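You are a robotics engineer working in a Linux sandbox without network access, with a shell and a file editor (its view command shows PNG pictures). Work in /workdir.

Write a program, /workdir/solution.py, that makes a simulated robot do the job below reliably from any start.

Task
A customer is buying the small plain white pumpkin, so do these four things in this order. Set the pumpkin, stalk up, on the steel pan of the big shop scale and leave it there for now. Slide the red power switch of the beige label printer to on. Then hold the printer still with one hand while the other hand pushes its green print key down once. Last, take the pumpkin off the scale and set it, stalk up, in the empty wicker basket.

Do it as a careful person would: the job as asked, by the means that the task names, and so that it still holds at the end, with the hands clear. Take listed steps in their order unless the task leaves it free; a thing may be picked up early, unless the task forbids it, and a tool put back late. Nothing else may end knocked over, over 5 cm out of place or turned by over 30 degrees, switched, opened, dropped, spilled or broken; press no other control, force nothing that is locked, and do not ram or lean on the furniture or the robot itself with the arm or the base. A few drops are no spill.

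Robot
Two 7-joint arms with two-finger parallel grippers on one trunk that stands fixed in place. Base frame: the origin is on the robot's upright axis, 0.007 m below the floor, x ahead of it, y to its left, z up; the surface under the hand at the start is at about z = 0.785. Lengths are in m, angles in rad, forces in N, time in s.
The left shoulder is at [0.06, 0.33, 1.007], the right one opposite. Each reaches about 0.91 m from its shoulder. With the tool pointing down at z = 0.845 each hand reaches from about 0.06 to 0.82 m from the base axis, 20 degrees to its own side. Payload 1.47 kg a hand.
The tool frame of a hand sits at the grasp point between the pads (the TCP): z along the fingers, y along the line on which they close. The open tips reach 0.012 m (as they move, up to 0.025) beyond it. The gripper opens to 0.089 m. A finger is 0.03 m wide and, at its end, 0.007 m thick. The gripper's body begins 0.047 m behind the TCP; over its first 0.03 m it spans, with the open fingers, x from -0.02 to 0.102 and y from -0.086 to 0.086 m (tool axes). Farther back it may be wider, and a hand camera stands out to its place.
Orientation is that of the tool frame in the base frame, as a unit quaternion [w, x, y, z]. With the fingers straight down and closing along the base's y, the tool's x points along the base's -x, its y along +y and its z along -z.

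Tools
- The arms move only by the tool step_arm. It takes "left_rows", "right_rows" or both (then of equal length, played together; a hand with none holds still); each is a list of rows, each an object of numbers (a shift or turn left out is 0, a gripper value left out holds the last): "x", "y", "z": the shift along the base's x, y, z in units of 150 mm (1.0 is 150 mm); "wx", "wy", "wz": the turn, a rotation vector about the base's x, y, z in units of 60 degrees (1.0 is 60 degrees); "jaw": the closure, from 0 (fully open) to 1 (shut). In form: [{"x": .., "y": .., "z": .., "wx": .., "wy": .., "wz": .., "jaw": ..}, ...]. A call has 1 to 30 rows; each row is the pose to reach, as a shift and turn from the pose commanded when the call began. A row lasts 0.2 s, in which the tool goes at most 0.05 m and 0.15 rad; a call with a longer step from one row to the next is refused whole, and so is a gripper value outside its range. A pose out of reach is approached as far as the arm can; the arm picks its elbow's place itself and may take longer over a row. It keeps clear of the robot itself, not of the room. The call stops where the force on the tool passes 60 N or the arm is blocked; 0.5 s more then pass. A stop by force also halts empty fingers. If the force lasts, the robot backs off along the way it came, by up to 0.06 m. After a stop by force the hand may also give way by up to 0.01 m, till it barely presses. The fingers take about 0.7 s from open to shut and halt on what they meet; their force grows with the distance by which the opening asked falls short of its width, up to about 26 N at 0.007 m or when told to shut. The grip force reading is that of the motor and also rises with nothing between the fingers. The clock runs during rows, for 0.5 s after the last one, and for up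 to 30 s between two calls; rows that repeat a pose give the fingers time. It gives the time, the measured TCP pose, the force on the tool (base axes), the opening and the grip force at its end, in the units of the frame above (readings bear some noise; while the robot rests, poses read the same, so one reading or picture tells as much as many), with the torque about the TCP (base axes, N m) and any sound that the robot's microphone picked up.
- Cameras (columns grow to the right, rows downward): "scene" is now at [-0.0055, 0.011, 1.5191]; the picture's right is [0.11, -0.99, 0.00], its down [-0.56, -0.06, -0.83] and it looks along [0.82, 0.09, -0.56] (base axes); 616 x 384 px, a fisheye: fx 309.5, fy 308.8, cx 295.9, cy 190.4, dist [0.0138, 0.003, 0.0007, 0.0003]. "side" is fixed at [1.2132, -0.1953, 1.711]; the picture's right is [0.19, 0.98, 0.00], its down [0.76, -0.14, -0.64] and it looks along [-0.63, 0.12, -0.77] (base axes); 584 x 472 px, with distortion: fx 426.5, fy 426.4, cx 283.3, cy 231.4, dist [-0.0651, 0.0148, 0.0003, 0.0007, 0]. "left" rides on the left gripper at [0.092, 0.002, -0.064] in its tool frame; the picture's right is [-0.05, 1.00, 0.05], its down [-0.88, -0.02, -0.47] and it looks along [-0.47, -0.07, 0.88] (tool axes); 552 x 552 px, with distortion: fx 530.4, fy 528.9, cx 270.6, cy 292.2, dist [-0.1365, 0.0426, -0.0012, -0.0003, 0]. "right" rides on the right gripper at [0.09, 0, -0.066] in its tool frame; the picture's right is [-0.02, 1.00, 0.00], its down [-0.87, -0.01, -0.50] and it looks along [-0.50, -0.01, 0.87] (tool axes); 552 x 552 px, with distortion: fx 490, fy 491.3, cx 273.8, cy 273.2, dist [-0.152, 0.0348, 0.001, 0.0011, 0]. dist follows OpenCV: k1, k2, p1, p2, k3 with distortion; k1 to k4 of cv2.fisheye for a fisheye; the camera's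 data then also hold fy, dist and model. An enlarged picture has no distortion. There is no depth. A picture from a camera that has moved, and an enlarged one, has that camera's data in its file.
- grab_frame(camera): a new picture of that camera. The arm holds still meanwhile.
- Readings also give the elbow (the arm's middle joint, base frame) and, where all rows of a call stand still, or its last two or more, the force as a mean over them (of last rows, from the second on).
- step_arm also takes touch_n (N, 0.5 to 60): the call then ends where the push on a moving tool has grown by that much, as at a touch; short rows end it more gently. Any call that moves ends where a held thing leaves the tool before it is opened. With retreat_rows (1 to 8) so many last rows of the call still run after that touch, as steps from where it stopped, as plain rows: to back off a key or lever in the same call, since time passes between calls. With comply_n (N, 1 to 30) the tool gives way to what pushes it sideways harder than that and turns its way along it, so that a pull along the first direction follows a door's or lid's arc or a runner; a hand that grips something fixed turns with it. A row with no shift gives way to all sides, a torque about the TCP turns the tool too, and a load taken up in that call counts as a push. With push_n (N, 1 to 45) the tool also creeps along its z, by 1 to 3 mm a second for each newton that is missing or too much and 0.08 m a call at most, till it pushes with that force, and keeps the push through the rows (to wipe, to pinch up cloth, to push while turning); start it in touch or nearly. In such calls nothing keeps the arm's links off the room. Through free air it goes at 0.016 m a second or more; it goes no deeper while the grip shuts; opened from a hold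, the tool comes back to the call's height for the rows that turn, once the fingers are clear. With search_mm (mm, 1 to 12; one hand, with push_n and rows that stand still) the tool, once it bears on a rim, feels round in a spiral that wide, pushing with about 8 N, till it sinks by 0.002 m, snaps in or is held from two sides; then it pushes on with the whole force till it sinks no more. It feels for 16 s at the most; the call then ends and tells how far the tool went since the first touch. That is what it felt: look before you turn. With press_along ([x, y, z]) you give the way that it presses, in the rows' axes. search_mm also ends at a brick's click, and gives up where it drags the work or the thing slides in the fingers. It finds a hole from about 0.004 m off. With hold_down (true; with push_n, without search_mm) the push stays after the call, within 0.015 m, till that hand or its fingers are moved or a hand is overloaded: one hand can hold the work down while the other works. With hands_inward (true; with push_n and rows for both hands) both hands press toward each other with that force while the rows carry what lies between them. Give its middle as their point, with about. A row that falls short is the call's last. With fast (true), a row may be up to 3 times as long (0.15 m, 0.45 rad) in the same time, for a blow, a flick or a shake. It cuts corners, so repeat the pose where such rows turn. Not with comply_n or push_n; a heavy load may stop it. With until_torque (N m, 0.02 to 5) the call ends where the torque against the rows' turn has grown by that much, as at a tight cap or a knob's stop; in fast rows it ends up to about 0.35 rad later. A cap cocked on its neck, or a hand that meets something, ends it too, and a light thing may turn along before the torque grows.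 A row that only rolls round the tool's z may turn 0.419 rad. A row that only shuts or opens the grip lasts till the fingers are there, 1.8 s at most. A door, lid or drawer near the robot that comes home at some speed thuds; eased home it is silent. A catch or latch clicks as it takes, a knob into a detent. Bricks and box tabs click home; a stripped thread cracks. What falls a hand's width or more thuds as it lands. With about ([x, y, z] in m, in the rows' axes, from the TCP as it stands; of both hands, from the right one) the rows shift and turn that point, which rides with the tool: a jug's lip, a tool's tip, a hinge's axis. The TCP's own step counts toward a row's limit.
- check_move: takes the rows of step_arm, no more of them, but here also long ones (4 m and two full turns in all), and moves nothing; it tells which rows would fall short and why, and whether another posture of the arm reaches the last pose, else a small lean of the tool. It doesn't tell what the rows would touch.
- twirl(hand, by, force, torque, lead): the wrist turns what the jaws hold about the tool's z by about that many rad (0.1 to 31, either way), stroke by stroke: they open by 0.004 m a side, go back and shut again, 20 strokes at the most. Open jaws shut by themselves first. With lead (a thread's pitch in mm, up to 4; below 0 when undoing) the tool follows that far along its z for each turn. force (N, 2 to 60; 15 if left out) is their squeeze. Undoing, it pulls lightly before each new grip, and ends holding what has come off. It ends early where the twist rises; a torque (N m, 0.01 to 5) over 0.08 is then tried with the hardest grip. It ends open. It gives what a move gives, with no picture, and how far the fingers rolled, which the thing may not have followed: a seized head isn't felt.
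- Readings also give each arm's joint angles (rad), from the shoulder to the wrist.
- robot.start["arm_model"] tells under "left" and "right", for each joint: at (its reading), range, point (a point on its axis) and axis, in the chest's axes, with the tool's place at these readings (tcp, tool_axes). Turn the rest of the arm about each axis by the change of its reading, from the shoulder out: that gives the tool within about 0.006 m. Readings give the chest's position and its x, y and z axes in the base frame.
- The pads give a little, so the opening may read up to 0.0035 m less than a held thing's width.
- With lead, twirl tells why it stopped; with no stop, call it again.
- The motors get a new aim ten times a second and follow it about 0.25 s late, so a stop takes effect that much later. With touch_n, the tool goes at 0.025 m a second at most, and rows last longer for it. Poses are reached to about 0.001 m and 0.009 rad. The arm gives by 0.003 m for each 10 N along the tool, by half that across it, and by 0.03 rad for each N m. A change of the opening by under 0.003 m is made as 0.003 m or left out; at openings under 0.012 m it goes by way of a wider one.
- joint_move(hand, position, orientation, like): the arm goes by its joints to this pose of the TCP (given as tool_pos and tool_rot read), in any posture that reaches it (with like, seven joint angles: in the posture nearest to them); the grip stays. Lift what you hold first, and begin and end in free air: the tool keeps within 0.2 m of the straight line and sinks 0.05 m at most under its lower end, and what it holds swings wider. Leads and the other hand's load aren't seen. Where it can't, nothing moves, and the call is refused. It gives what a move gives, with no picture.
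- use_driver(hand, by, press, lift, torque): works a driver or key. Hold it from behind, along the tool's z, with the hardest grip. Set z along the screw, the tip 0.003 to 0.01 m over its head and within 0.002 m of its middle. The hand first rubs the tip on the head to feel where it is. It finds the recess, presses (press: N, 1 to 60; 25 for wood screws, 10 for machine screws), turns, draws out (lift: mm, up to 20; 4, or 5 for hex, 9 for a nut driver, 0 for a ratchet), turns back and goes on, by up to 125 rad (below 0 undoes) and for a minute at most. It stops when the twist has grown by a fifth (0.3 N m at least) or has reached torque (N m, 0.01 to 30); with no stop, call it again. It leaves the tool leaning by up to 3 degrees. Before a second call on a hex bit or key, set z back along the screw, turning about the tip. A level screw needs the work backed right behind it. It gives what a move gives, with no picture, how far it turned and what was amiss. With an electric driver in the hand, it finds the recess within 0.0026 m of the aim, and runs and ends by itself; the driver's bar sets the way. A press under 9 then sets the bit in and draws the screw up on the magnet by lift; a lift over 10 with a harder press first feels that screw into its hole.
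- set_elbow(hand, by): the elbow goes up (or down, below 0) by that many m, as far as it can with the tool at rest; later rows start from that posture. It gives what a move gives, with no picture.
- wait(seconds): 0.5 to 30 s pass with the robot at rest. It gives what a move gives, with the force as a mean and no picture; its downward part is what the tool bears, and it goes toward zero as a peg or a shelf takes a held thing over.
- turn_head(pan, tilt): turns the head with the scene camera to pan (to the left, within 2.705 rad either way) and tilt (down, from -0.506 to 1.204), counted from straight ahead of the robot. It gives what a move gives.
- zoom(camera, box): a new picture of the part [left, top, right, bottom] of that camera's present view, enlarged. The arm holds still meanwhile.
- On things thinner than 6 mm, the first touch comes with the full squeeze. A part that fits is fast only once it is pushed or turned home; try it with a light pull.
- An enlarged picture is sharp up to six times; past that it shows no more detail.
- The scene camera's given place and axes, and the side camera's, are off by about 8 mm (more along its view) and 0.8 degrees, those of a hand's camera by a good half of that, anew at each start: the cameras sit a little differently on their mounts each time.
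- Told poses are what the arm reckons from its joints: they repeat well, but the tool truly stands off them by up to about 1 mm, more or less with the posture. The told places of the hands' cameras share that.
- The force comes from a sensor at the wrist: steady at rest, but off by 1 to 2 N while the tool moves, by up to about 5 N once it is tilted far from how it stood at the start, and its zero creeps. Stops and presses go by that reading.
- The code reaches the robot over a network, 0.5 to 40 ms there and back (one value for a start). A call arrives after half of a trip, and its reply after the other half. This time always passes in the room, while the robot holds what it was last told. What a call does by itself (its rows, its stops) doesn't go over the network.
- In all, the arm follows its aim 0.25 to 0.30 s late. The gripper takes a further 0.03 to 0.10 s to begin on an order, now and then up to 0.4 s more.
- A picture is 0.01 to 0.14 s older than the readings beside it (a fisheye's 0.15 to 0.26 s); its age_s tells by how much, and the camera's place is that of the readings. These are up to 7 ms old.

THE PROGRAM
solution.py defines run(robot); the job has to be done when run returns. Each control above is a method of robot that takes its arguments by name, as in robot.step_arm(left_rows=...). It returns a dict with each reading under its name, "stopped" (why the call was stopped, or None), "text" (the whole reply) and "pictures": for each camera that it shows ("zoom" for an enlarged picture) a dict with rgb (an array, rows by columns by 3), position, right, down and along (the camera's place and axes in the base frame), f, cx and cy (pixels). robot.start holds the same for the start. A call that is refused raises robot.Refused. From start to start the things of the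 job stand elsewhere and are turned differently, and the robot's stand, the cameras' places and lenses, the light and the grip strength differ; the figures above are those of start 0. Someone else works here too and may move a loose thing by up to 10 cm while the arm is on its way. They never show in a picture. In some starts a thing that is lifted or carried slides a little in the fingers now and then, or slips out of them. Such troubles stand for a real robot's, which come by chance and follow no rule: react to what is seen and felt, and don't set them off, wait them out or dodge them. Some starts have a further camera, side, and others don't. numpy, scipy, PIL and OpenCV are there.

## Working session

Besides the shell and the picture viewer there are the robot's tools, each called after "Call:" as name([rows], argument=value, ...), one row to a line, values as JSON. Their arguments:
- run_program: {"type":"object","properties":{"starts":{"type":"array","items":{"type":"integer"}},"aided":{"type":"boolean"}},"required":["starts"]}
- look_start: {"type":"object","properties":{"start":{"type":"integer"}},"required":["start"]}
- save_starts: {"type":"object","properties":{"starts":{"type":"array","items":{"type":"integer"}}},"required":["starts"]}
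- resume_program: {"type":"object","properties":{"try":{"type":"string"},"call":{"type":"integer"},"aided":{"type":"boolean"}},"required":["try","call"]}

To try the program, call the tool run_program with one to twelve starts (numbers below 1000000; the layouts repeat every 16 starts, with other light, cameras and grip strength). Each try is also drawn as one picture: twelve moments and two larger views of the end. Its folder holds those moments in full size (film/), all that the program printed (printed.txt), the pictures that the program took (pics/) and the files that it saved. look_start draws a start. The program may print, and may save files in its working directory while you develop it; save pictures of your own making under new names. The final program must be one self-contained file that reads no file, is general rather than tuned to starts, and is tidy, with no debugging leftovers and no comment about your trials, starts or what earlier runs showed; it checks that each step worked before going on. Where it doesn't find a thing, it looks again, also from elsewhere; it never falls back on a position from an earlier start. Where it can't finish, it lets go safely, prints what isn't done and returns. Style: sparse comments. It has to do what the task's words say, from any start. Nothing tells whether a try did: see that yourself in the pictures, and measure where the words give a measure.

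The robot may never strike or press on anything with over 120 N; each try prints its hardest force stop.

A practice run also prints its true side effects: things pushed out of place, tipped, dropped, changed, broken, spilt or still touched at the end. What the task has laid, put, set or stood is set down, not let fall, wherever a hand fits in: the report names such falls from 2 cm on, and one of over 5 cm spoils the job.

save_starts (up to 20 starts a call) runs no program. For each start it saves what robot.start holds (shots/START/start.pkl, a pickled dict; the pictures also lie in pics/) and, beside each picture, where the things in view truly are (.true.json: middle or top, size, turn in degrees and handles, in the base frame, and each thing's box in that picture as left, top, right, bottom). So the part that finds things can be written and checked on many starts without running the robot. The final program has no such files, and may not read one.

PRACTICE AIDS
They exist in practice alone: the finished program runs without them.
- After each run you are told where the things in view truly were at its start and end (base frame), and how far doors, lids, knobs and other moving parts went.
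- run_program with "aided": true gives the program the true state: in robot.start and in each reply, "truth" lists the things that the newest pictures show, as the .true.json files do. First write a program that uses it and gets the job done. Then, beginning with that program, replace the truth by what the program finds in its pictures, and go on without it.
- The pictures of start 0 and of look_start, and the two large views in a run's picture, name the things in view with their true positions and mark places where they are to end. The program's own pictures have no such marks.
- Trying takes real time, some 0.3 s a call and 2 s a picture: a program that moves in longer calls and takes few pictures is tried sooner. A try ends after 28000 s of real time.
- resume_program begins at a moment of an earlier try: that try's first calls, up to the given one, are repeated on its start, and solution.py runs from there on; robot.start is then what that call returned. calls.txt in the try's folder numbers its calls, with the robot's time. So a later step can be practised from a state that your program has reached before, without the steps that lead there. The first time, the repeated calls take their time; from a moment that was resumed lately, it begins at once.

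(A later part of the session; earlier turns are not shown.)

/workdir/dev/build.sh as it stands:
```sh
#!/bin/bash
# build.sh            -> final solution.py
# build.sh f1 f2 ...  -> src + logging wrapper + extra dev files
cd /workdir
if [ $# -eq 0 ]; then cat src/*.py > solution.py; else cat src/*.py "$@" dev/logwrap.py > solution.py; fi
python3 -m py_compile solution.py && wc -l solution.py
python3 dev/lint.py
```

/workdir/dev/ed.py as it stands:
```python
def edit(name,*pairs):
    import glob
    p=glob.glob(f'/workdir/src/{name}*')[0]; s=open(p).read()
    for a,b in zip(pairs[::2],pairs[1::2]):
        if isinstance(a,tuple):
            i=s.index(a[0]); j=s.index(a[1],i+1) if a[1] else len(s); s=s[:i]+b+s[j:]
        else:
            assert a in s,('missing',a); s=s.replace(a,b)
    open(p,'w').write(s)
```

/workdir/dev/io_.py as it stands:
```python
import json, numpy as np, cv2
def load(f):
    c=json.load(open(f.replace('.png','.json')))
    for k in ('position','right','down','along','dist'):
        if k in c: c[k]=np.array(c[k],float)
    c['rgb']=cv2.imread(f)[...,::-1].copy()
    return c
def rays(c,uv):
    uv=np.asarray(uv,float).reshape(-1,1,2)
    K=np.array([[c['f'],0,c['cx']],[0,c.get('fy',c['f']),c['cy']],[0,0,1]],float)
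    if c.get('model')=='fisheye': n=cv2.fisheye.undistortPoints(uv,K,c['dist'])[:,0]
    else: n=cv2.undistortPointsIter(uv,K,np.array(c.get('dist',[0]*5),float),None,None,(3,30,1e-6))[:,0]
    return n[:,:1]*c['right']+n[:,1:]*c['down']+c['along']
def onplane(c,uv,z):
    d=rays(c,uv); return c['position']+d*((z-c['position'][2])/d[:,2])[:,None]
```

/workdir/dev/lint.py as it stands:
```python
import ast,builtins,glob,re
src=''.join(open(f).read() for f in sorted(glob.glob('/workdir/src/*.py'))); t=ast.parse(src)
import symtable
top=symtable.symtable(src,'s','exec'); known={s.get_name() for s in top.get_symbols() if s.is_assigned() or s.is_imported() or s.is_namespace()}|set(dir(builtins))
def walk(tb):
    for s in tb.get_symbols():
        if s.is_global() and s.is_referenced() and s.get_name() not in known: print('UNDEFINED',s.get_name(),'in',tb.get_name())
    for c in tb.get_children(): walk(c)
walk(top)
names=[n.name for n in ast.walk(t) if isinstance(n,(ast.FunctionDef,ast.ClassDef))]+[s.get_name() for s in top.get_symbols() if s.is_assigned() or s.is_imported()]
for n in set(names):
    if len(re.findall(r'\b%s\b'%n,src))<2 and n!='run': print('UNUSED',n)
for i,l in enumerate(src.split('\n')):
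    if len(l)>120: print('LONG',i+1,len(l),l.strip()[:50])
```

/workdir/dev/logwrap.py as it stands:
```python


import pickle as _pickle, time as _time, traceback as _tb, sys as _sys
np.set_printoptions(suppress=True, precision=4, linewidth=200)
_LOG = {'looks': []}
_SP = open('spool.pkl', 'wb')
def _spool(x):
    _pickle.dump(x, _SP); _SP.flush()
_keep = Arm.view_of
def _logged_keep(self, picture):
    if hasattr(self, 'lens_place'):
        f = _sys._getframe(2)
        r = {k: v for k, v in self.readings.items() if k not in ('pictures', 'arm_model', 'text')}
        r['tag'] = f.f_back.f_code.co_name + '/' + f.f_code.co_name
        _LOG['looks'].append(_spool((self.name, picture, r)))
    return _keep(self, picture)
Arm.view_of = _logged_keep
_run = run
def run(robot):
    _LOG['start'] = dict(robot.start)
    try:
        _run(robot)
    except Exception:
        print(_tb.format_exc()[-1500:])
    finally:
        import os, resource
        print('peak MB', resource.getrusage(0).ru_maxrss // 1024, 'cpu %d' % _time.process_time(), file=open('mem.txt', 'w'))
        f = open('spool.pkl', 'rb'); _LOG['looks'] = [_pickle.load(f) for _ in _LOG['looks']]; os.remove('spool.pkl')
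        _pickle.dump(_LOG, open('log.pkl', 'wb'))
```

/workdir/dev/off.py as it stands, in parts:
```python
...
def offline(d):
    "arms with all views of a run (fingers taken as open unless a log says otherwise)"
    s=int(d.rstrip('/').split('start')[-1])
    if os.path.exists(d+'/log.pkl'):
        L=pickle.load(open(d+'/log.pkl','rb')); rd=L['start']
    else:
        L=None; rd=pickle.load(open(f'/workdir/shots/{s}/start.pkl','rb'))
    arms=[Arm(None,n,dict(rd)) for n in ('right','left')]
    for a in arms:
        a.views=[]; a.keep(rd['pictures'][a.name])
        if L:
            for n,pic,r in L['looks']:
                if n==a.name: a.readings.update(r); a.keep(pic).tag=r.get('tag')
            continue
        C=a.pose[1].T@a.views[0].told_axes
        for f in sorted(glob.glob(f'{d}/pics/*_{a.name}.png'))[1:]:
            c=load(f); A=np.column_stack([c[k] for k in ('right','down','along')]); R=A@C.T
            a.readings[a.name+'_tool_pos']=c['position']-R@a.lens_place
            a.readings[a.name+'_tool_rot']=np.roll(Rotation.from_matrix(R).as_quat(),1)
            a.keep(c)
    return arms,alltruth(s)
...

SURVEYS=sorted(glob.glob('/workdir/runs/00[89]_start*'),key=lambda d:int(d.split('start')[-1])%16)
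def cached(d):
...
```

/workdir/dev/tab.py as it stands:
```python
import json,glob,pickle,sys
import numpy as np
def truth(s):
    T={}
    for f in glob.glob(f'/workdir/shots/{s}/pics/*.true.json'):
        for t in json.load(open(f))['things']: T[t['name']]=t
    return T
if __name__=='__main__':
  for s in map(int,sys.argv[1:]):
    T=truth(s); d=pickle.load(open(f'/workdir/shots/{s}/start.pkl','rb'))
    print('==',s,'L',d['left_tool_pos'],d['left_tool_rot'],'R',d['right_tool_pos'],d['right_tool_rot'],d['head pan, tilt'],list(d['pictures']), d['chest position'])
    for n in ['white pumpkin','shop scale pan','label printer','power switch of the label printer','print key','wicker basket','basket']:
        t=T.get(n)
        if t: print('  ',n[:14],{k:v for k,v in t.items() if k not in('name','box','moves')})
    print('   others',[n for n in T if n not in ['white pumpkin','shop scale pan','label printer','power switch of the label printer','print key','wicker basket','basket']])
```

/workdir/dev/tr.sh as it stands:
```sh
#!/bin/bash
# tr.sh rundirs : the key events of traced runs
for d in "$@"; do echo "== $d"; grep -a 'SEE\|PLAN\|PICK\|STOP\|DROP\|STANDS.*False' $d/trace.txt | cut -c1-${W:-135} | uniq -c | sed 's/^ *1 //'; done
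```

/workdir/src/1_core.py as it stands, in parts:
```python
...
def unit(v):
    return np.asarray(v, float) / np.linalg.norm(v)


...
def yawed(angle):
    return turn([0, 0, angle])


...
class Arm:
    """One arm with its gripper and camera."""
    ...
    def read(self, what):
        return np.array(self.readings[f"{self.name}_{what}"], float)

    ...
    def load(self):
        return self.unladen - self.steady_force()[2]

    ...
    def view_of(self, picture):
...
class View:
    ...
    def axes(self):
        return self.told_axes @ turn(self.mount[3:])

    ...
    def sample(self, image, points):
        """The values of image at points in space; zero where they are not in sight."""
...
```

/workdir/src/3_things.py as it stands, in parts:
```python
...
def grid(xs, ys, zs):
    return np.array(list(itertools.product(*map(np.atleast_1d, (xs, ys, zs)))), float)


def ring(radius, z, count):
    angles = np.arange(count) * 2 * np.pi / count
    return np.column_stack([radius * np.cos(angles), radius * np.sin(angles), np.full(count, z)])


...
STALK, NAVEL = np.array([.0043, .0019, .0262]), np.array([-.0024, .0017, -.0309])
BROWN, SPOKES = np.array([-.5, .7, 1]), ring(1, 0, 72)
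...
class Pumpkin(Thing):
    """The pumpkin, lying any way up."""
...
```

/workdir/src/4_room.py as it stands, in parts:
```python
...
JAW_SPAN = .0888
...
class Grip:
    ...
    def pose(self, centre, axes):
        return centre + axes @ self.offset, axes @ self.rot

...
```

```bash
cd /workdir && W=120 dev/tr.sh runs/036_start815261 runs/036_start262750 runs/036_start345681 runs/036_start120416 runs/036_start456787; cp -r src dev/src_036
```

```text
== runs/036_start815261
SEE pumpkin [ 0.3518 -0.3418  0.7147] t0 yaw 168 size 0.941 fit 1.00
PLAN right lean -10 tilt 14 grasp [ 0.3497 -0.3428  0.7374] side 1 to [ 0.77   -0.1533  0.8347] endtilt 14 top 0.880
PICK False lean -10 tilt 14 side 1 size 0.941 w/s 0.0944 off(tool) [   4.7   -1.4 -105.1] grip 0.2
SEE pumpkin [ 0.3493 -0.3427  0.7147] t0 yaw 173 size 0.941 fit 1.00
PLAN right lean -10 tilt 20 grasp [ 0.3482 -0.3425  0.739 ] side 1 to [ 0.7704 -0.1544  0.8364] endtilt 20 top 0.881
PICK True lean -10 tilt 20 side 1 size 0.941 w/s 0.0859 off(tool) [  4.6  -2.7 -14.1] grip 27.2
SEE pumpkin [ 0.7711 -0.1549  0.811 ] t0 yaw 129 size 0.941 fit 0.90
SEE printer [ 0.3186 -0.0946  0.7147] yaw 105.3 size 0.934 fit 1.68 switch 5.421010862427522e-16
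SEE printer [ 0.3178 -0.0936  0.7147] yaw 105.4 size 0.935 fit 1.70 switch 0.9843750000000013
SEE printer [ 0.3179 -0.0935  0.7147] yaw 105.3 size 0.935 fit 1.70 switch 0.9843750000000013
SEE pumpkin None
SEE pumpkin [ 0.7708 -0.1545  0.8134] t0 yaw 129 size 0.941 fit 0.93
PLAN right lean 10 tilt 20 grasp [ 0.7756 -0.1536  0.8378] side 1 to [0.3419 0.2865 0.7473] endtilt 20 top 0.896
PICK True lean 10 tilt 20 side 1 size 0.941 w/s 0.0859 off(tool) [ 4.1  3.2 -9.6] grip 27.4
SEE pumpkin [0.3455 0.2854 0.7222] t0 yaw -126 size 0.941 fit 0.90
== runs/036_start262750
SEE pumpkin [ 0.5089 -0.3285  0.7895] t0 yaw 84 size 1.039 fit 0.99
PLAN right lean 26 tilt 31 grasp [ 0.5139 -0.3284  0.8262] side 1 to [ 0.7959 -0.2545  0.9345] endtilt 31 top 0.983
PICK True lean 26 tilt 31 side 1 size 1.039 w/s 0.0839 off(tool) [ 4.   5.9 -8.4] grip 27.5
 134.8 r carry<bring_pumpkin 22  p [ 0.5586 -0.3161  0.9385] F [-0.1 -0.2  0. ] w 0.0 oF [0. 1. 0.] j3 1.6 heard: thud S
SEE pumpkin [ 0.491  -0.3306  0.7895] t0 yaw 80 size 1.039 fit 0.99
SEE pumpkin [ 0.4909 -0.3306  0.7895] t0 yaw 80 size 1.040 fit 0.96
PLAN right lean 26 tilt 31 grasp [ 0.4959 -0.3307  0.8262] side 1 to [ 0.7962 -0.2547  0.9345] endtilt 31 top 0.983
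PICK True lean 26 tilt 31 side 1 size 1.040 w/s 0.0842 off(tool) [ 4.4  7.  -7.5] grip 26.8
SEE pumpkin [ 0.7903 -0.2599  0.897 ] t0 yaw 140 size 1.040 fit 0.98
SEE printer [ 0.2759 -0.1436  0.7895] yaw 123.4 size 1.034 fit 1.85 switch 0.03125000000000057
SEE printer [ 0.2741 -0.1415  0.7895] yaw 123.8 size 1.033 fit 1.86 switch 1.0000000000000013
SEE printer [ 0.2741 -0.1414  0.7895] yaw 123.9 size 1.033 fit 1.86 switch 1.0000000000000013
SEE pumpkin [ 0.7903 -0.2596  0.897 ] t0 yaw 140 size 1.040 fit 0.96
PLAN right lean 26 tilt 27 grasp [ 0.7922 -0.257   0.9322] side 1 to [0.3822 0.2922 0.8338] endtilt 27 top 0.994
PICK True lean 26 tilt 27 side 1 size 1.040 w/s 0.0838 off(tool) [  2.2   6.  -11.1] grip 28.0
SEE pumpkin [0.3809 0.2878 0.7971] t0 yaw -147 size 1.040 fit 0.86
== runs/036_start345681
SEE pumpkin [ 0.5112 -0.3555  0.7118] t0 yaw -122 size 0.940 fit 0.99
PLAN right lean 10 tilt 28 grasp [ 0.5145 -0.3578  0.7376] side -1 to [ 0.8076 -0.065   0.8345] endtilt 28 top 0.880
PICK True lean 10 tilt 28 side -1 size 0.940 w/s 0.0861 off(tool) [  6.7  -2.3 -12.6] grip 27.5
 136.1 r carry<bring_pumpkin 22  p [ 0.6102 -0.2623  0.8101] F [0.3 0.1 0.3] w 0.0 oF [-0.  0.  0.] j3 2.5  STOP stopped
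SEE pumpkin [ 0.5789 -0.2828  0.7118] t0 yaw -109 size 0.938 fit 0.98
SEE pumpkin [ 0.5792 -0.2827  0.7118] t0 yaw -109 size 0.941 fit 0.97
PLAN right lean 0 tilt 27 grasp [ 0.5824 -0.2849  0.7289] side -1 to [ 0.8076 -0.065   0.8259] endtilt 27 top 0.873
PICK False lean 0 tilt 27 side -1 size 0.941 w/s 0.0944 off(tool) [  10.1    0.5 -102.4] grip 0.1
SEE pumpkin [ 0.58   -0.2826  0.7118] t0 yaw -109 size 0.940 fit 1.00
PLAN right lean 16 tilt 31 grasp [ 0.5833 -0.2847  0.7425] side -1 to [ 0.8074 -0.0669  0.8394] endtilt 31 top 0.887
PICK True lean 16 tilt 31 side -1 size 0.940 w/s 0.0860 off(tool) [  6.5  -3.6 -11.8] grip 28.0
SEE pumpkin [ 0.8034 -0.0669  0.8096] t0 yaw -94 size 0.940 fit 0.98
SEE printer [0.3746 0.0994 0.7118] yaw 118.9 size 0.937 fit 1.73 switch 0.015625000000000555
SEE printer [0.3746 0.1001 0.7118] yaw 119.0 size 0.936 fit 1.72 switch 0.9843750000000013
SEE printer [0.3745 0.1    0.7118] yaw 118.9 size 0.935 fit 1.72 switch 0.9843750000000013
SEE pumpkin [ 0.8034 -0.0673  0.8097] t0 yaw -94 size 0.940 fit 0.99
PLAN right lean 16 tilt 31 grasp [ 0.8072 -0.0684  0.8404] side -1 to [0.3325 0.4051 0.7508] endtilt 31 top 0.901
PICK True lean 16 tilt 31 side -1 size 0.940 w/s 0.0855 off(tool) [ 6.3 -4.  -8. ] grip 27.5
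SEE pumpkin [0.3329 0.3982 0.7189] t0 yaw -19 size 0.940 fit 0.91
== runs/036_start120416
SEE pumpkin [ 0.4113 -0.3319  0.7856] t0 yaw -29 size 1.026 fit 1.00
PLAN right lean 26 tilt 27 grasp [ 0.414  -0.33    0.8208] side -1 to [ 0.8112 -0.179   0.9284] endtilt 27 top 0.975
PICK True lean 26 tilt 27 side -1 size 1.026 w/s 0.0830 off(tool) [  2.6  -6.2 -13. ] grip 27.2
 125.8 r carry<bring_pumpkin 22  p [ 0.5296 -0.2857  0.8927] F [ 0.1 -0.3  0. ] w 0.0081 oF [-1.  0. -0.] j3 -0.2  STOP 
SEE pumpkin [ 0.4958 -0.333   0.7856] t0 yaw -66 size 1.023 fit 0.86
SEE pumpkin [ 0.4957 -0.3333  0.7856] t0 yaw -66 size 1.026 fit 1.00
PLAN right lean 26 tilt 27 grasp [ 0.499  -0.3333  0.8208] side -1 to [ 0.8108 -0.1791  0.9284] endtilt 27 top 0.976
PICK True lean 26 tilt 27 side -1 size 1.026 w/s 0.0840 off(tool) [  2.7  -6.4 -11.1] grip 26.9
SEE pumpkin [ 0.8034 -0.1765  0.893 ] t0 yaw -145 size 1.026 fit 0.97
SEE printer [ 0.3812 -0.0979  0.7856] yaw 93.4 size 1.023 fit 1.82 switch 5.421010862427522e-16
SEE printer [ 0.3815 -0.0979  0.7856] yaw 93.4 size 1.021 fit 1.82 switch 0.9843750000000013
SEE printer [ 0.3811 -0.0976  0.7856] yaw 93.3 size 1.022 fit 1.82 switch 0.9843750000000013
SEE pumpkin [ 0.8035 -0.1764  0.8927] t0 yaw -145 size 1.026 fit 0.99
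PLAN right lean 26 tilt 27 grasp [ 0.8041 -0.1796  0.9279] side -1 to [0.311  0.2913 0.83  ] endtilt 27 top 0.994
PICK True lean 26 tilt 27 side -1 size 1.026 w/s 0.0834 off(tool) [  2.1  -6.1 -13.3] grip 26.7
SEE pumpkin [0.3102 0.2872 0.7942] t0 yaw -25 size 1.026 fit 0.90
== runs/036_start456787
SEE pumpkin [ 0.331  -0.2863  0.7142] t0 yaw -2 size 0.951 fit 1.00
PLAN right lean 10 tilt 14 grasp [ 0.3287 -0.2888  0.7369] side 1 to [ 0.7565 -0.2202  0.8369] endtilt 14 top 0.883
PICK True lean 10 tilt 14 side 1 size 0.951 w/s 0.0858 off(tool) [  2.5   2.8 -13.4] grip 27.0
SEE pumpkin [ 0.753  -0.2199  0.8113] t0 yaw 119 size 0.951 fit 0.98
SEE printer [ 0.3302 -0.1606  0.7142] yaw -88.5 size 0.943 fit 1.85 switch -0.015624999999999471
SEE printer [ 0.3302 -0.1613  0.7142] yaw -88.2 size 0.943 fit 1.86 switch 0.9687500000000012
SEE printer [ 0.33   -0.1614  0.7142] yaw -88.2 size 0.943 fit 1.86 switch 0.9687500000000012
SEE pumpkin [ 0.7533 -0.2214  0.8117] t0 yaw 119 size 0.951 fit 0.97
PLAN right lean 0 tilt 10 grasp [ 0.7564 -0.2206  0.8256] side 1 to [0.3505 0.3006 0.7367] endtilt 10 top 0.887
PICK True lean 0 tilt 10 side 1 size 0.951 w/s 0.0853 off(tool) [  2.1  -0.1 -16.8] grip 26.8
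SEE pumpkin [0.3532 0.2973 0.7206] t0 yaw -135 size 0.951 fit 0.85
```

View /workdir/runs/036_start345681/film.png

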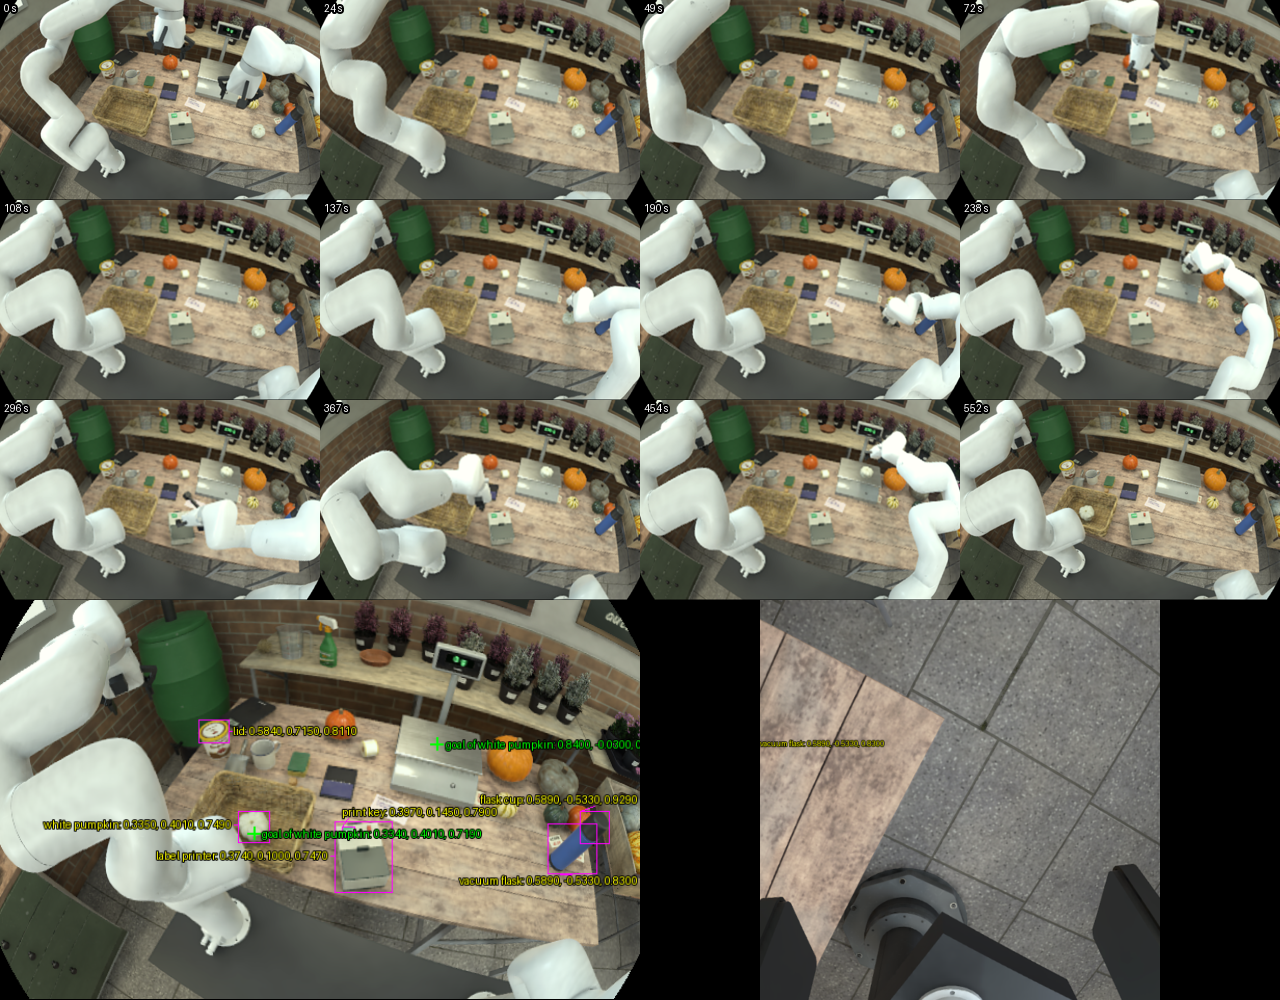

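```bash
cd /workdir && for s in 815261 345681; do grep -a -B9 -A0 'PICK False' runs/036_start$s/trace.txt | cut -c1-170 | head -3; grep -a 'pick<' runs/036_start$s/trace.txt | cut -c1-190 | grep "touch_n': 4"; echo; done; grep -a "pick<.*touch_n': 4" runs/03[2-6]*/trace.txt | grep -c TOUCH;  grep -a "pick<.*touch_n': 4" runs/03[2-6]*/trace.txt | wc -l; grep -a "poise<.*touch_n': 3" runs/03[2-6]*/trace.txt | grep -c TOUCH; grep -a "poise<.*touch_n': 3" runs/03[2-6]*/trace.txt | wc -l
```

```text
 119.2 r pick<bring_pumpkin 3  p [ 0.3496 -0.3433  0.7522] F [-0.2  0.1 -0.2] w 0.0804 oF [ 0. -1. -0.] j3 -0.3  
 120.6 r steady_force<load 4  p [ 0.3496 -0.3432  0.7522] F [-0.1  0.5  0. ] w 0.0804 oF [ 0. -1. -0.] j3 -0.3  
 122.0 r steady_force<load 4  p [ 0.3496 -0.3432  0.7522] F [-0.2  0.2 -0.1] w 0.0804 oF [ 0. -1. -0.] j3 -0.3  
 107.3 r pick<bring_pumpkin 6 {'touch_n': 4} p [ 0.3535 -0.357   0.7955] F [-0.1  0.4  0.2] w 0.0888 oF [ 0. -1. -0.] j3 -0.3  
 147.3 r pick<bring_pumpkin 7 {'touch_n': 4} p [ 0.3499 -0.3624  0.7952] F [-0.3  0.2  0.3] w 0.0888 oF [ 0. -0. -0.] j3 -0.5  
 385.9 r pick<bring_pumpkin 7 {'touch_n': 4} p [ 0.7549 -0.1526  0.8936] F [ 0.5  0.3 -0.1] w 0.0888 oF [ 0. -1. -0.] j3 0.4  

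 190.0 r pick<bring_pumpkin 20 {'touch_n': 6} p [ 0.5799 -0.283   0.7339] F [ 0.1 -0.2  0.2] w 0.0888 oF [-0. -0.  0.] j3 0.4  TOUCH
 191.0 r jaw<release 2  p [ 0.58   -0.283   0.7341] F [ 0.1 -0.1  0.2] w 0.0888 oF [-0. -0.  0.] j3 0.4  
 192.1 r release<pick 3  p [ 0.5801 -0.2832  0.7422] F [ 0.1 -0.1  0.2] w 0.0888 oF [-0. -0.  0.] j3 0.4  
 118.9 r pick<bring_pumpkin 7 {'touch_n': 4} p [ 0.4896 -0.3443  0.7901] F [ 0.1 -0.1  0.3] w 0.0888 oF [-0.  0.  0.] j3 2.0  
 183.0 r pick<bring_pumpkin 6 {'touch_n': 4} p [ 0.5604 -0.2707  0.7827] F [ 0.2 -0.2  0.3] w 0.0888 oF [-0. -0.  0.] j3 0.5  
 216.9 r pick<bring_pumpkin 6 {'touch_n': 4} p [ 0.5522 -0.2829  0.7942] F [-0.3  0.2  0.5] w 0.0888 oF [-0.  0.  0.] j3 0.3  
 465.6 r pick<bring_pumpkin 6 {'touch_n': 4} p [ 0.7772 -0.0746  0.8923] F [-0.4 -0.1  0.6] w 0.0888 oF [-1. -0.  0.] j3 -0.6  

0
115
0
188
```

```bash
cd /workdir && awk '$1>100 && $1<130' runs/036_start815261/trace.txt | cut -c1-170 | grep -a '^ *[0-9]'; echo; awk '$1>178 && $1<192' runs/036_start345681/trace.txt | cut -c1-170| grep -a '^ *[0-9]'; sed -n 1,200p runs/036_start815261/calls.txt | awk 'NR>=66 && NR<=72' | cut -c1-300
```

```text
 102.2 r follow_route<travel 7  p [ 0.3565 -0.3639  0.8644] F [-0.1  0.5  0.2] w 0.0888 oF [ 0. -1. -0.] j3 -0.3  
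 103.1 r follow_route<travel 2  p [ 0.3564 -0.3637  0.8243] F [-0.1  0.6  0.1] w 0.0888 oF [ 0. -1. -0.] j3 -0.3  
 104.1 r jaw<bring_pumpkin 2  p [ 0.3561 -0.3636  0.8243] F [-0.2  0.6  0. ] w 0.0888 oF [-0. -1. -0.] j3 -0.3  
 105.5 r steady_force<tare 4  p [ 0.3561 -0.3636  0.8243] F [-0.2  0.7  0. ] w 0.0888 oF [ 0. -1. -0.] j3 -0.3  
 107.3 r pick<bring_pumpkin 6 {'touch_n': 4} p [ 0.3535 -0.357   0.7955] F [-0.1  0.4  0.2] w 0.0888 oF [ 0. -1. -0.] j3 -0.3  
 111.1 r pick<bring_pumpkin 11 {'touch_n': 5} p [ 0.3513 -0.3465  0.754 ] F [0.  0.3 0.1] w 0.0888 oF [ 0. -1. -0.] j3 -0.3  
 115.8 r pick<bring_pumpkin 19 {'touch_n': 6} p [ 0.3507 -0.3433  0.7372] F [-0.7 -0.4  2.2] w 0.0892 oF [ 0. -1. -0.] j3 -0.2  TOUCH
 117.5 r jaw<pick 2  p [ 0.3521 -0.3444  0.74  ] F [ 0.2 -1.7  8. ] w 0.0804 oF [ 0. -1. -0.] j3 -0.2  
 119.2 r pick<bring_pumpkin 3  p [ 0.3496 -0.3433  0.7522] F [-0.2  0.1 -0.2] w 0.0804 oF [ 0. -1. -0.] j3 -0.3  
 120.6 r steady_force<load 4  p [ 0.3496 -0.3432  0.7522] F [-0.1  0.5  0. ] w 0.0804 oF [ 0. -1. -0.] j3 -0.3  
 122.0 r steady_force<load 4  p [ 0.3496 -0.3432  0.7522] F [-0.2  0.2 -0.1] w 0.0804 oF [ 0. -1. -0.] j3 -0.3  
 123.1 r jaw<release 2  p [ 0.3495 -0.3433  0.7519] F [0.1 0.2 0.1] w 0.0888 oF [ 0. -1. -0.] j3 -0.3  
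 124.3 r release<pick 3  p [ 0.3517 -0.3433  0.76  ] F [0.1 0.2 0.3] w 0.0888 oF [ 0. -1. -0.] j3 -0.3  
 125.7 r steady_force<load 4  p [ 0.3516 -0.3432  0.7598] F [-0.2  0.1  0.3] w 0.0888 oF [ 0. -1. -0.] j3 -0.3  
 126.9 r release<pick 3  p [ 0.3528 -0.3443  0.7675] F [-0.1  0.2  0.2] w 0.0888 oF [ 0. -1. -0.] j3 -0.3  
 128.2 r steady_force<load 4  p [ 0.3528 -0.3442  0.7672] F [0.  0.3 0.1] w 0.0888 oF [ 0. -1. -0.] j3 -0.3  

 178.9 r follow_route<travel 3  p [ 0.549  -0.2614  0.8089] F [ 0.1 -0.1  0.4] w 0.0888 oF [-0. -0.  0.] j3 0.5  
 179.9 r jaw<bring_pumpkin 2  p [ 0.5487 -0.2615  0.8089] F [ 0.1 -0.2  0.4] w 0.0888 oF [-0. -0.  0.] j3 0.5  
 181.3 r steady_force<tare 4  p [ 0.5487 -0.2615  0.8089] F [ 0.1 -0.1  0.3] w 0.0888 oF [-0. -0.  0.] j3 0.5  
 183.0 r pick<bring_pumpkin 6 {'touch_n': 4} p [ 0.5604 -0.2707  0.7827] F [ 0.2 -0.2  0.3] w 0.0888 oF [-0. -0.  0.] j3 0.5  
 186.8 r pick<bring_pumpkin 11 {'touch_n': 5} p [ 0.5756 -0.2794  0.7445] F [ 0.1 -0.1  0.3] w 0.0888 oF [-0. -0.  0.] j3 0.4  
 190.0 r pick<bring_pumpkin 20 {'touch_n': 6} p [ 0.5799 -0.283   0.7339] F [ 0.1 -0.2  0.2] w 0.0888 oF [-0. -0.  0.] j3 0.4  TOUCH
 191.0 r jaw<release 2  p [ 0.58   -0.283   0.7341] F [ 0.1 -0.1  0.2] w 0.0888 oF [-0. -0.  0.] j3 0.4  
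66 95.4 s step_arm
67 96.4 s wait
68 96.5 s grab_frame
69 102.2 s step_arm
70 103.1 s step_arm
71 103.2 s check_move
72 104.1 s step_arm
```

```bash
cd /workdir && awk '$1>145 && $1<185' runs/036_start815261/trace.txt | cut -c1-150 | grep -a '^ *[0-9]'; echo; for d in runs/03[2-6]*; do echo -n "$(basename $d) "; grep -a -B1 'PICK True' $d/trace.txt | grep -a 'steady' | sed 's/.*F \[\(.*\)\] w .*/\1/' | awk '{printf "%s ", $3}'; echo; done | column -c 200
```

```text
 145.4 r steady_force<tare 4  p [ 0.3514 -0.3744  0.8231] F [-0.3  0.4  0.3] w 0.0888 oF [ 0. -1. -0.] j3 -0.5  
 147.3 r pick<bring_pumpkin 7 {'touch_n': 4} p [ 0.3499 -0.3624  0.7952] F [-0.3  0.2  0.3] w 0.0888 oF [ 0. -0. -0.] j3 -0.5  
 151.2 r pick<bring_pumpkin 11 {'touch_n': 5} p [ 0.349  -0.3491  0.7556] F [0.2 0.6 0.3] w 0.0888 oF [ 0. -1. -0.] j3 -0.4  
 155.6 r pick<bring_pumpkin 20 {'touch_n': 6} p [ 0.3484 -0.3423  0.7393] F [0.1 0.3 2.9] w 0.0892 oF [ 0. -1. -0.] j3 -0.4  TOUCH
 157.3 r jaw<pick 2  p [ 0.35   -0.3428  0.7415] F [-1.2 -0.8  9.9] w 0.0808 oF [ 0. -1. -0.] j3 -0.4  
 158.5 r pick<bring_pumpkin 3  p [ 0.3482 -0.3425  0.7538] F [-0.3  0.4 -1.9] w 0.0808 oF [ 0. -1. -0.] j3 -0.4  
 159.9 r steady_force<load 4  p [ 0.3481 -0.3424  0.7541] F [-0.1  0.4 -2. ] w 0.0808 oF [ 0. -1. -0.] j3 -0.4  
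 161.1 r carry<bring_pumpkin 3  p [ 0.3485 -0.3431  0.7736] F [-0.1  0.8 -2. ] w 0.0808 oF [ 0. -1. -0.] j3 -0.4  
 161.8 r carry<bring_pumpkin 1  p [ 0.3485 -0.3419  0.7744] F [-0.2  0.4 -2. ] w 0.0808 oF [ 0. -1. -0.] j3 -0.4  
 166.8 r carry<bring_pumpkin 22  p [ 0.6053 -0.2279  0.8425] F [ 0.   0.2 -1.9] w 0.0808 oF [ 0. -1. -0.] j3 -0.3  
 170.2 r carry<bring_pumpkin 14  p [ 0.7712 -0.154   0.8821] F [-0.1  0.3 -2.2] w 0.0808 oF [ 0. -1. -0.] j3 -0.3  
 171.3 r carry<bring_pumpkin 3 {'touch_n': 5} p [ 0.7698 -0.1538  0.871 ] F [-0.1  0.1 -1.8] w 0.0808 oF [ 0. -1. -0.] j3 -0.3  
 172.7 r steady_force<tare 4  p [ 0.7699 -0.1541  0.8713] F [ 0.   0.2 -2.1] w 0.0808 oF [ 0. -1. -0.] j3 -0.3  
 174.1 r steady_force<load 4  p [ 0.7699 -0.154   0.8713] F [-0.1  0.4 -2. ] w 0.0808 oF [ 0. -1. -0.] j3 -0.3  
 179.1 r set_down<landed 22 {'touch_n': 2} p [ 0.77   -0.1542  0.8458] F [ 0.3  0.4 -1.9] w 0.0808 oF [ 0. -1. -0.] j3 -0.3  
 181.0 r set_down<landed 20 {'touch_n': 2} p [ 0.7702 -0.1538  0.8405] F [-0.5  0.3 -1.5] w 0.0808 oF [ 0. -1.  0.] j3 -0.3  TOUCH
 181.8 r set_down<landed 1  p [ 0.7701 -0.1538  0.8404] F [1.5 0.3 0.3] w 0.0808 oF [ 0. -1. -0.] j3 -0.3  
 183.1 r steady_force<load 4  p [ 0.7699 -0.1537  0.8403] F [2.3 0.7 2.2] w 0.0808 oF [ 0. -1. -0.] j3 -0.3  
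bash: column: command not found
```

```bash
cd /workdir && cat > dev/pm.py <<'E'
exec(open('/workdir/dev/off.py').read().split('SURVEYS=')[0])
rng=np.random.default_rng(0)
def contrast(view,pumpkin,mix,pc):
    shifts, stalk = np.linspace(-.005, .005, 11), pumpkin.centre + pumpkin.size * pumpkin.axes @ STALK
    probes = grid(shifts, shifts, 0)[:, None] + np.vstack([ring(.002, 0, 6), ring(.01, 0, 12)])
    brown = view.sample(view.tones, stalk + probes @ pumpkin.axes.T) @ np.array(mix)
    return (brown[:, :6].mean(1) - np.percentile(brown[:, 6:], pc, axis=1)).max()
variants=[((-.5,.7,1),80),((-.5,.7,1),50),((-.25,.7,1),80),((0,.7,1),80),((-.25,.7,1),60),((-.1,1,1),80)]
T,F,N=[],[],[]
for d in sorted(glob.glob('runs/03[2-6]_*')):
    if not os.path.exists(d+'/log.pkl'): continue
    L=pickle.load(open(d+'/log.pkl','rb'))
    arms={n:Arm(None,n,dict(L['start'])) for n in ('right','left')}
    for a,m in zip(arms.values(),L['mounts']): a.mount[:]=m
    for n,pic,r in L['looks']:
        if not r['tag'].endswith('/pick'): continue
        D=[p for p in L['plans'] if p[1]['clock']<r['clock']][-1][0]
        p=Pumpkin(**D['things']['pumpkin']); a=arms[n]; a.readings.update(r); v=a.view_of(pic)
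        stalk=p.centre+p.size*p.axes@STALK
        if unit(v.place-stalk)@p.axes[:,2]<=.52: continue
        T.append([contrast(v,p,*x) for x in variants]); N.append(d)
        for _ in range(6):
            sh=rng.uniform(.02,.1)*yawed(rng.uniform(0,6.3))[:,0]
            F.append([contrast(v,replace(p,foot=p.foot+sh),*x) for x in variants])
T,F=np.array(T),np.array(F)
for i,x in enumerate(variants):
    print(x,'true low',np.sort(T[:,i])[:6].round(2),'med %.2f'%np.median(T[:,i]),'moved pct 50/80/90/95',np.percentile(F[:,i],[50,80,90,95]).round(2),'missed at min*.85: %.2f'%(F[:,i]>.85*T[:,i].min()).mean(), N[np.argmin(T[:,i])])
print(len(T))
E
time python3 dev/pm.py
```

```text
((-0.5, 0.7, 1), 80) true low [0.27 0.42 0.47 0.48 0.48 0.48] med 0.62 moved pct 50/80/90/95 [0.   0.04 0.1  0.17] missed at min*.85: 0.03 runs/034_start779410
((-0.5, 0.7, 1), 50) true low [0.51 0.54 0.56 0.58 0.58 0.58] med 0.68 moved pct 50/80/90/95 [0.06 0.34 0.81 1.12] missed at min*.85: 0.17 runs/033_start54
((-0.25, 0.7, 1), 80) true low [0.31 0.39 0.39 0.39 0.41 0.41] med 0.49 moved pct 50/80/90/95 [0.   0.03 0.06 0.11] missed at min*.85: 0.00 runs/034_start779410
((0, 0.7, 1), 80) true low [0.27 0.29 0.29 0.3  0.3  0.31] med 0.38 moved pct 50/80/90/95 [0.   0.03 0.05 0.09] missed at min*.85: 0.01 runs/032_start51
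((-0.25, 0.7, 1), 60) true low [0.4  0.41 0.42 0.43 0.45 0.45] med 0.52 moved pct 50/80/90/95 [0.01 0.06 0.13 0.23] missed at min*.85: 0.03 runs/033_start54
((-0.1, 1, 1), 80) true low [0.36 0.37 0.37 0.38 0.38 0.39] med 0.47 moved pct 50/80/90/95 [0.   0.02 0.06 0.09] missed at min*.85: 0.00 runs/032_start51
111
real	0m9.614s
user	0m6.467s
sys	0m2.045s
```

```bash
cd /workdir && sed -i 's/^variants=.*/variants=[((0,1,1),80),((-.1,1,1),80)]/' dev/pm.py && python3 dev/pm.py && for f in runs/03[2-6]*/trace.txt; do awk -v f=$f '/^PLAN/{lean=$4; match($0,/grasp \[[^]]*\]/); g=substr($0,RSTART+7,RLENGTH-8); split(g,a," "); gz=a[3]} /pick<.*touch_n.: 6/{match($0,/ p \[[^]]*\]/); p=substr($0,RSTART+4,RLENGTH-5); split(p,b," "); match($0,/ F \[[^]]*\] w [0-9.]*/); printf "%.1f lean %s %s %s %s\n", 1000*(b[3]-gz), lean, substr($0,RSTART,RLENGTH), ($0~/TOUCH/?"T":"-"), f}' $f; done | sort -n -r | head -20
```

```text
((0, 1, 1), 80) true low [0.31 0.33 0.34 0.34 0.34 0.35] med 0.42 moved pct 50/80/90/95 [0.   0.03 0.06 0.1 ] missed at min*.85: 0.01 runs/032_start51
((-0.1, 1, 1), 80) true low [0.36 0.37 0.37 0.38 0.38 0.39] med 0.47 moved pct 50/80/90/95 [0.   0.02 0.06 0.09] missed at min*.85: 0.00 runs/032_start51
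111
5.9 lean 0  F [0.  0.1 0.3] w 0.0887 T runs/035_start489852/trace.txt
5.0 lean 0  F [ 0.1 -0.2  0.2] w 0.0888 T runs/036_start345681/trace.txt
2.8 lean 0  F [ 0.2 -0.1 -0.3] w 0.089 T runs/035_start53/trace.txt
2.7 lean 0  F [ 0.  -0.2  1.2] w 0.089 T runs/033_start53/trace.txt
2.6 lean -10  F [0.6 0.2 0.2] w 0.0888 T runs/035_start815261/trace.txt
2.6 lean -10  F [ 0.  -0.5  0.7] w 0.0888 T runs/035_start815261/trace.txt
2.5 lean 0  F [-0.2  0.5  0.9] w 0.0888 T runs/036_start456787/trace.txt
2.5 lean -10  F [-0.4 -0.3  1. ] w 0.0888 T runs/035_start882779/trace.txt
2.3 lean 0  F [-1.5  0.   0.1] w 0.089 T runs/033_start53/trace.txt
2.3 lean 0  F [ 0.1  0.5 -0.4] w 0.0888 T runs/036_start37/trace.txt
2.3 lean -10  F [1.1 0.6 1.7] w 0.089 T runs/035_start53/trace.txt
2.2 lean 0  F [-1.   0.1  0.6] w 0.0888 T runs/035_start4003/trace.txt
2.1 lean 10  F [ 0.9 -0.1  1.5] w 0.0888 T runs/035_start1000/trace.txt
2.1 lean 0  F [0.4 0.4 2. ] w 0.089 T runs/034_start53/trace.txt
1.9 lean 0  F [-0.3 -0.5  1.4] w 0.0889 T runs/033_start52/trace.txt
1.7 lean 0  F [0.6 0.7 1.1] w 0.0888 T runs/033_start50/trace.txt
1.7 lean 0  F [-0.3 -0.5  0. ] w 0.0887 T runs/036_start901234/trace.txt
1.7 lean 0  F [-0.1  0.3  2.1] w 0.0888 T runs/034_start835412/trace.txt
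1.6 lean -10  F [0.7 1.  1.7] w 0.0888 T runs/036_start37/trace.txt
1.4 lean 0  F [-1.8 -0.6  0.3] w 0.089 T runs/033_start53/trace.txt
```

```bash
cd /workdir/dev && python3 - <<'E'
from ed import edit
edit('5', "@ pose[1][:, 2] > .005:", "@ pose[1][:, 2] > .005 + (JAW_SPAN - grip.width) / 2:")
edit('3', "stalk + probes @ pumpkin.axes.T) @ BROWN", "stalk + probes @ pumpkin.axes.T) @ [-.1, 1, 1]", "contrast.max() < .3", "contrast.max() < .22")
E
cd /workdir && dev/build.sh dev/trace.py; python3 - <<'E'
import random
random.seed(77)
print([random.randrange(1000,62000)*16+k for k in range(5,16)]+[random.randrange(1000,62000)*16+9])
E
```

```text
1626 solution.py
[853925, 280998, 357735, 222904, 268169, 218506, 878523, 136652, 322525, 515374, 601007, 657033]
```

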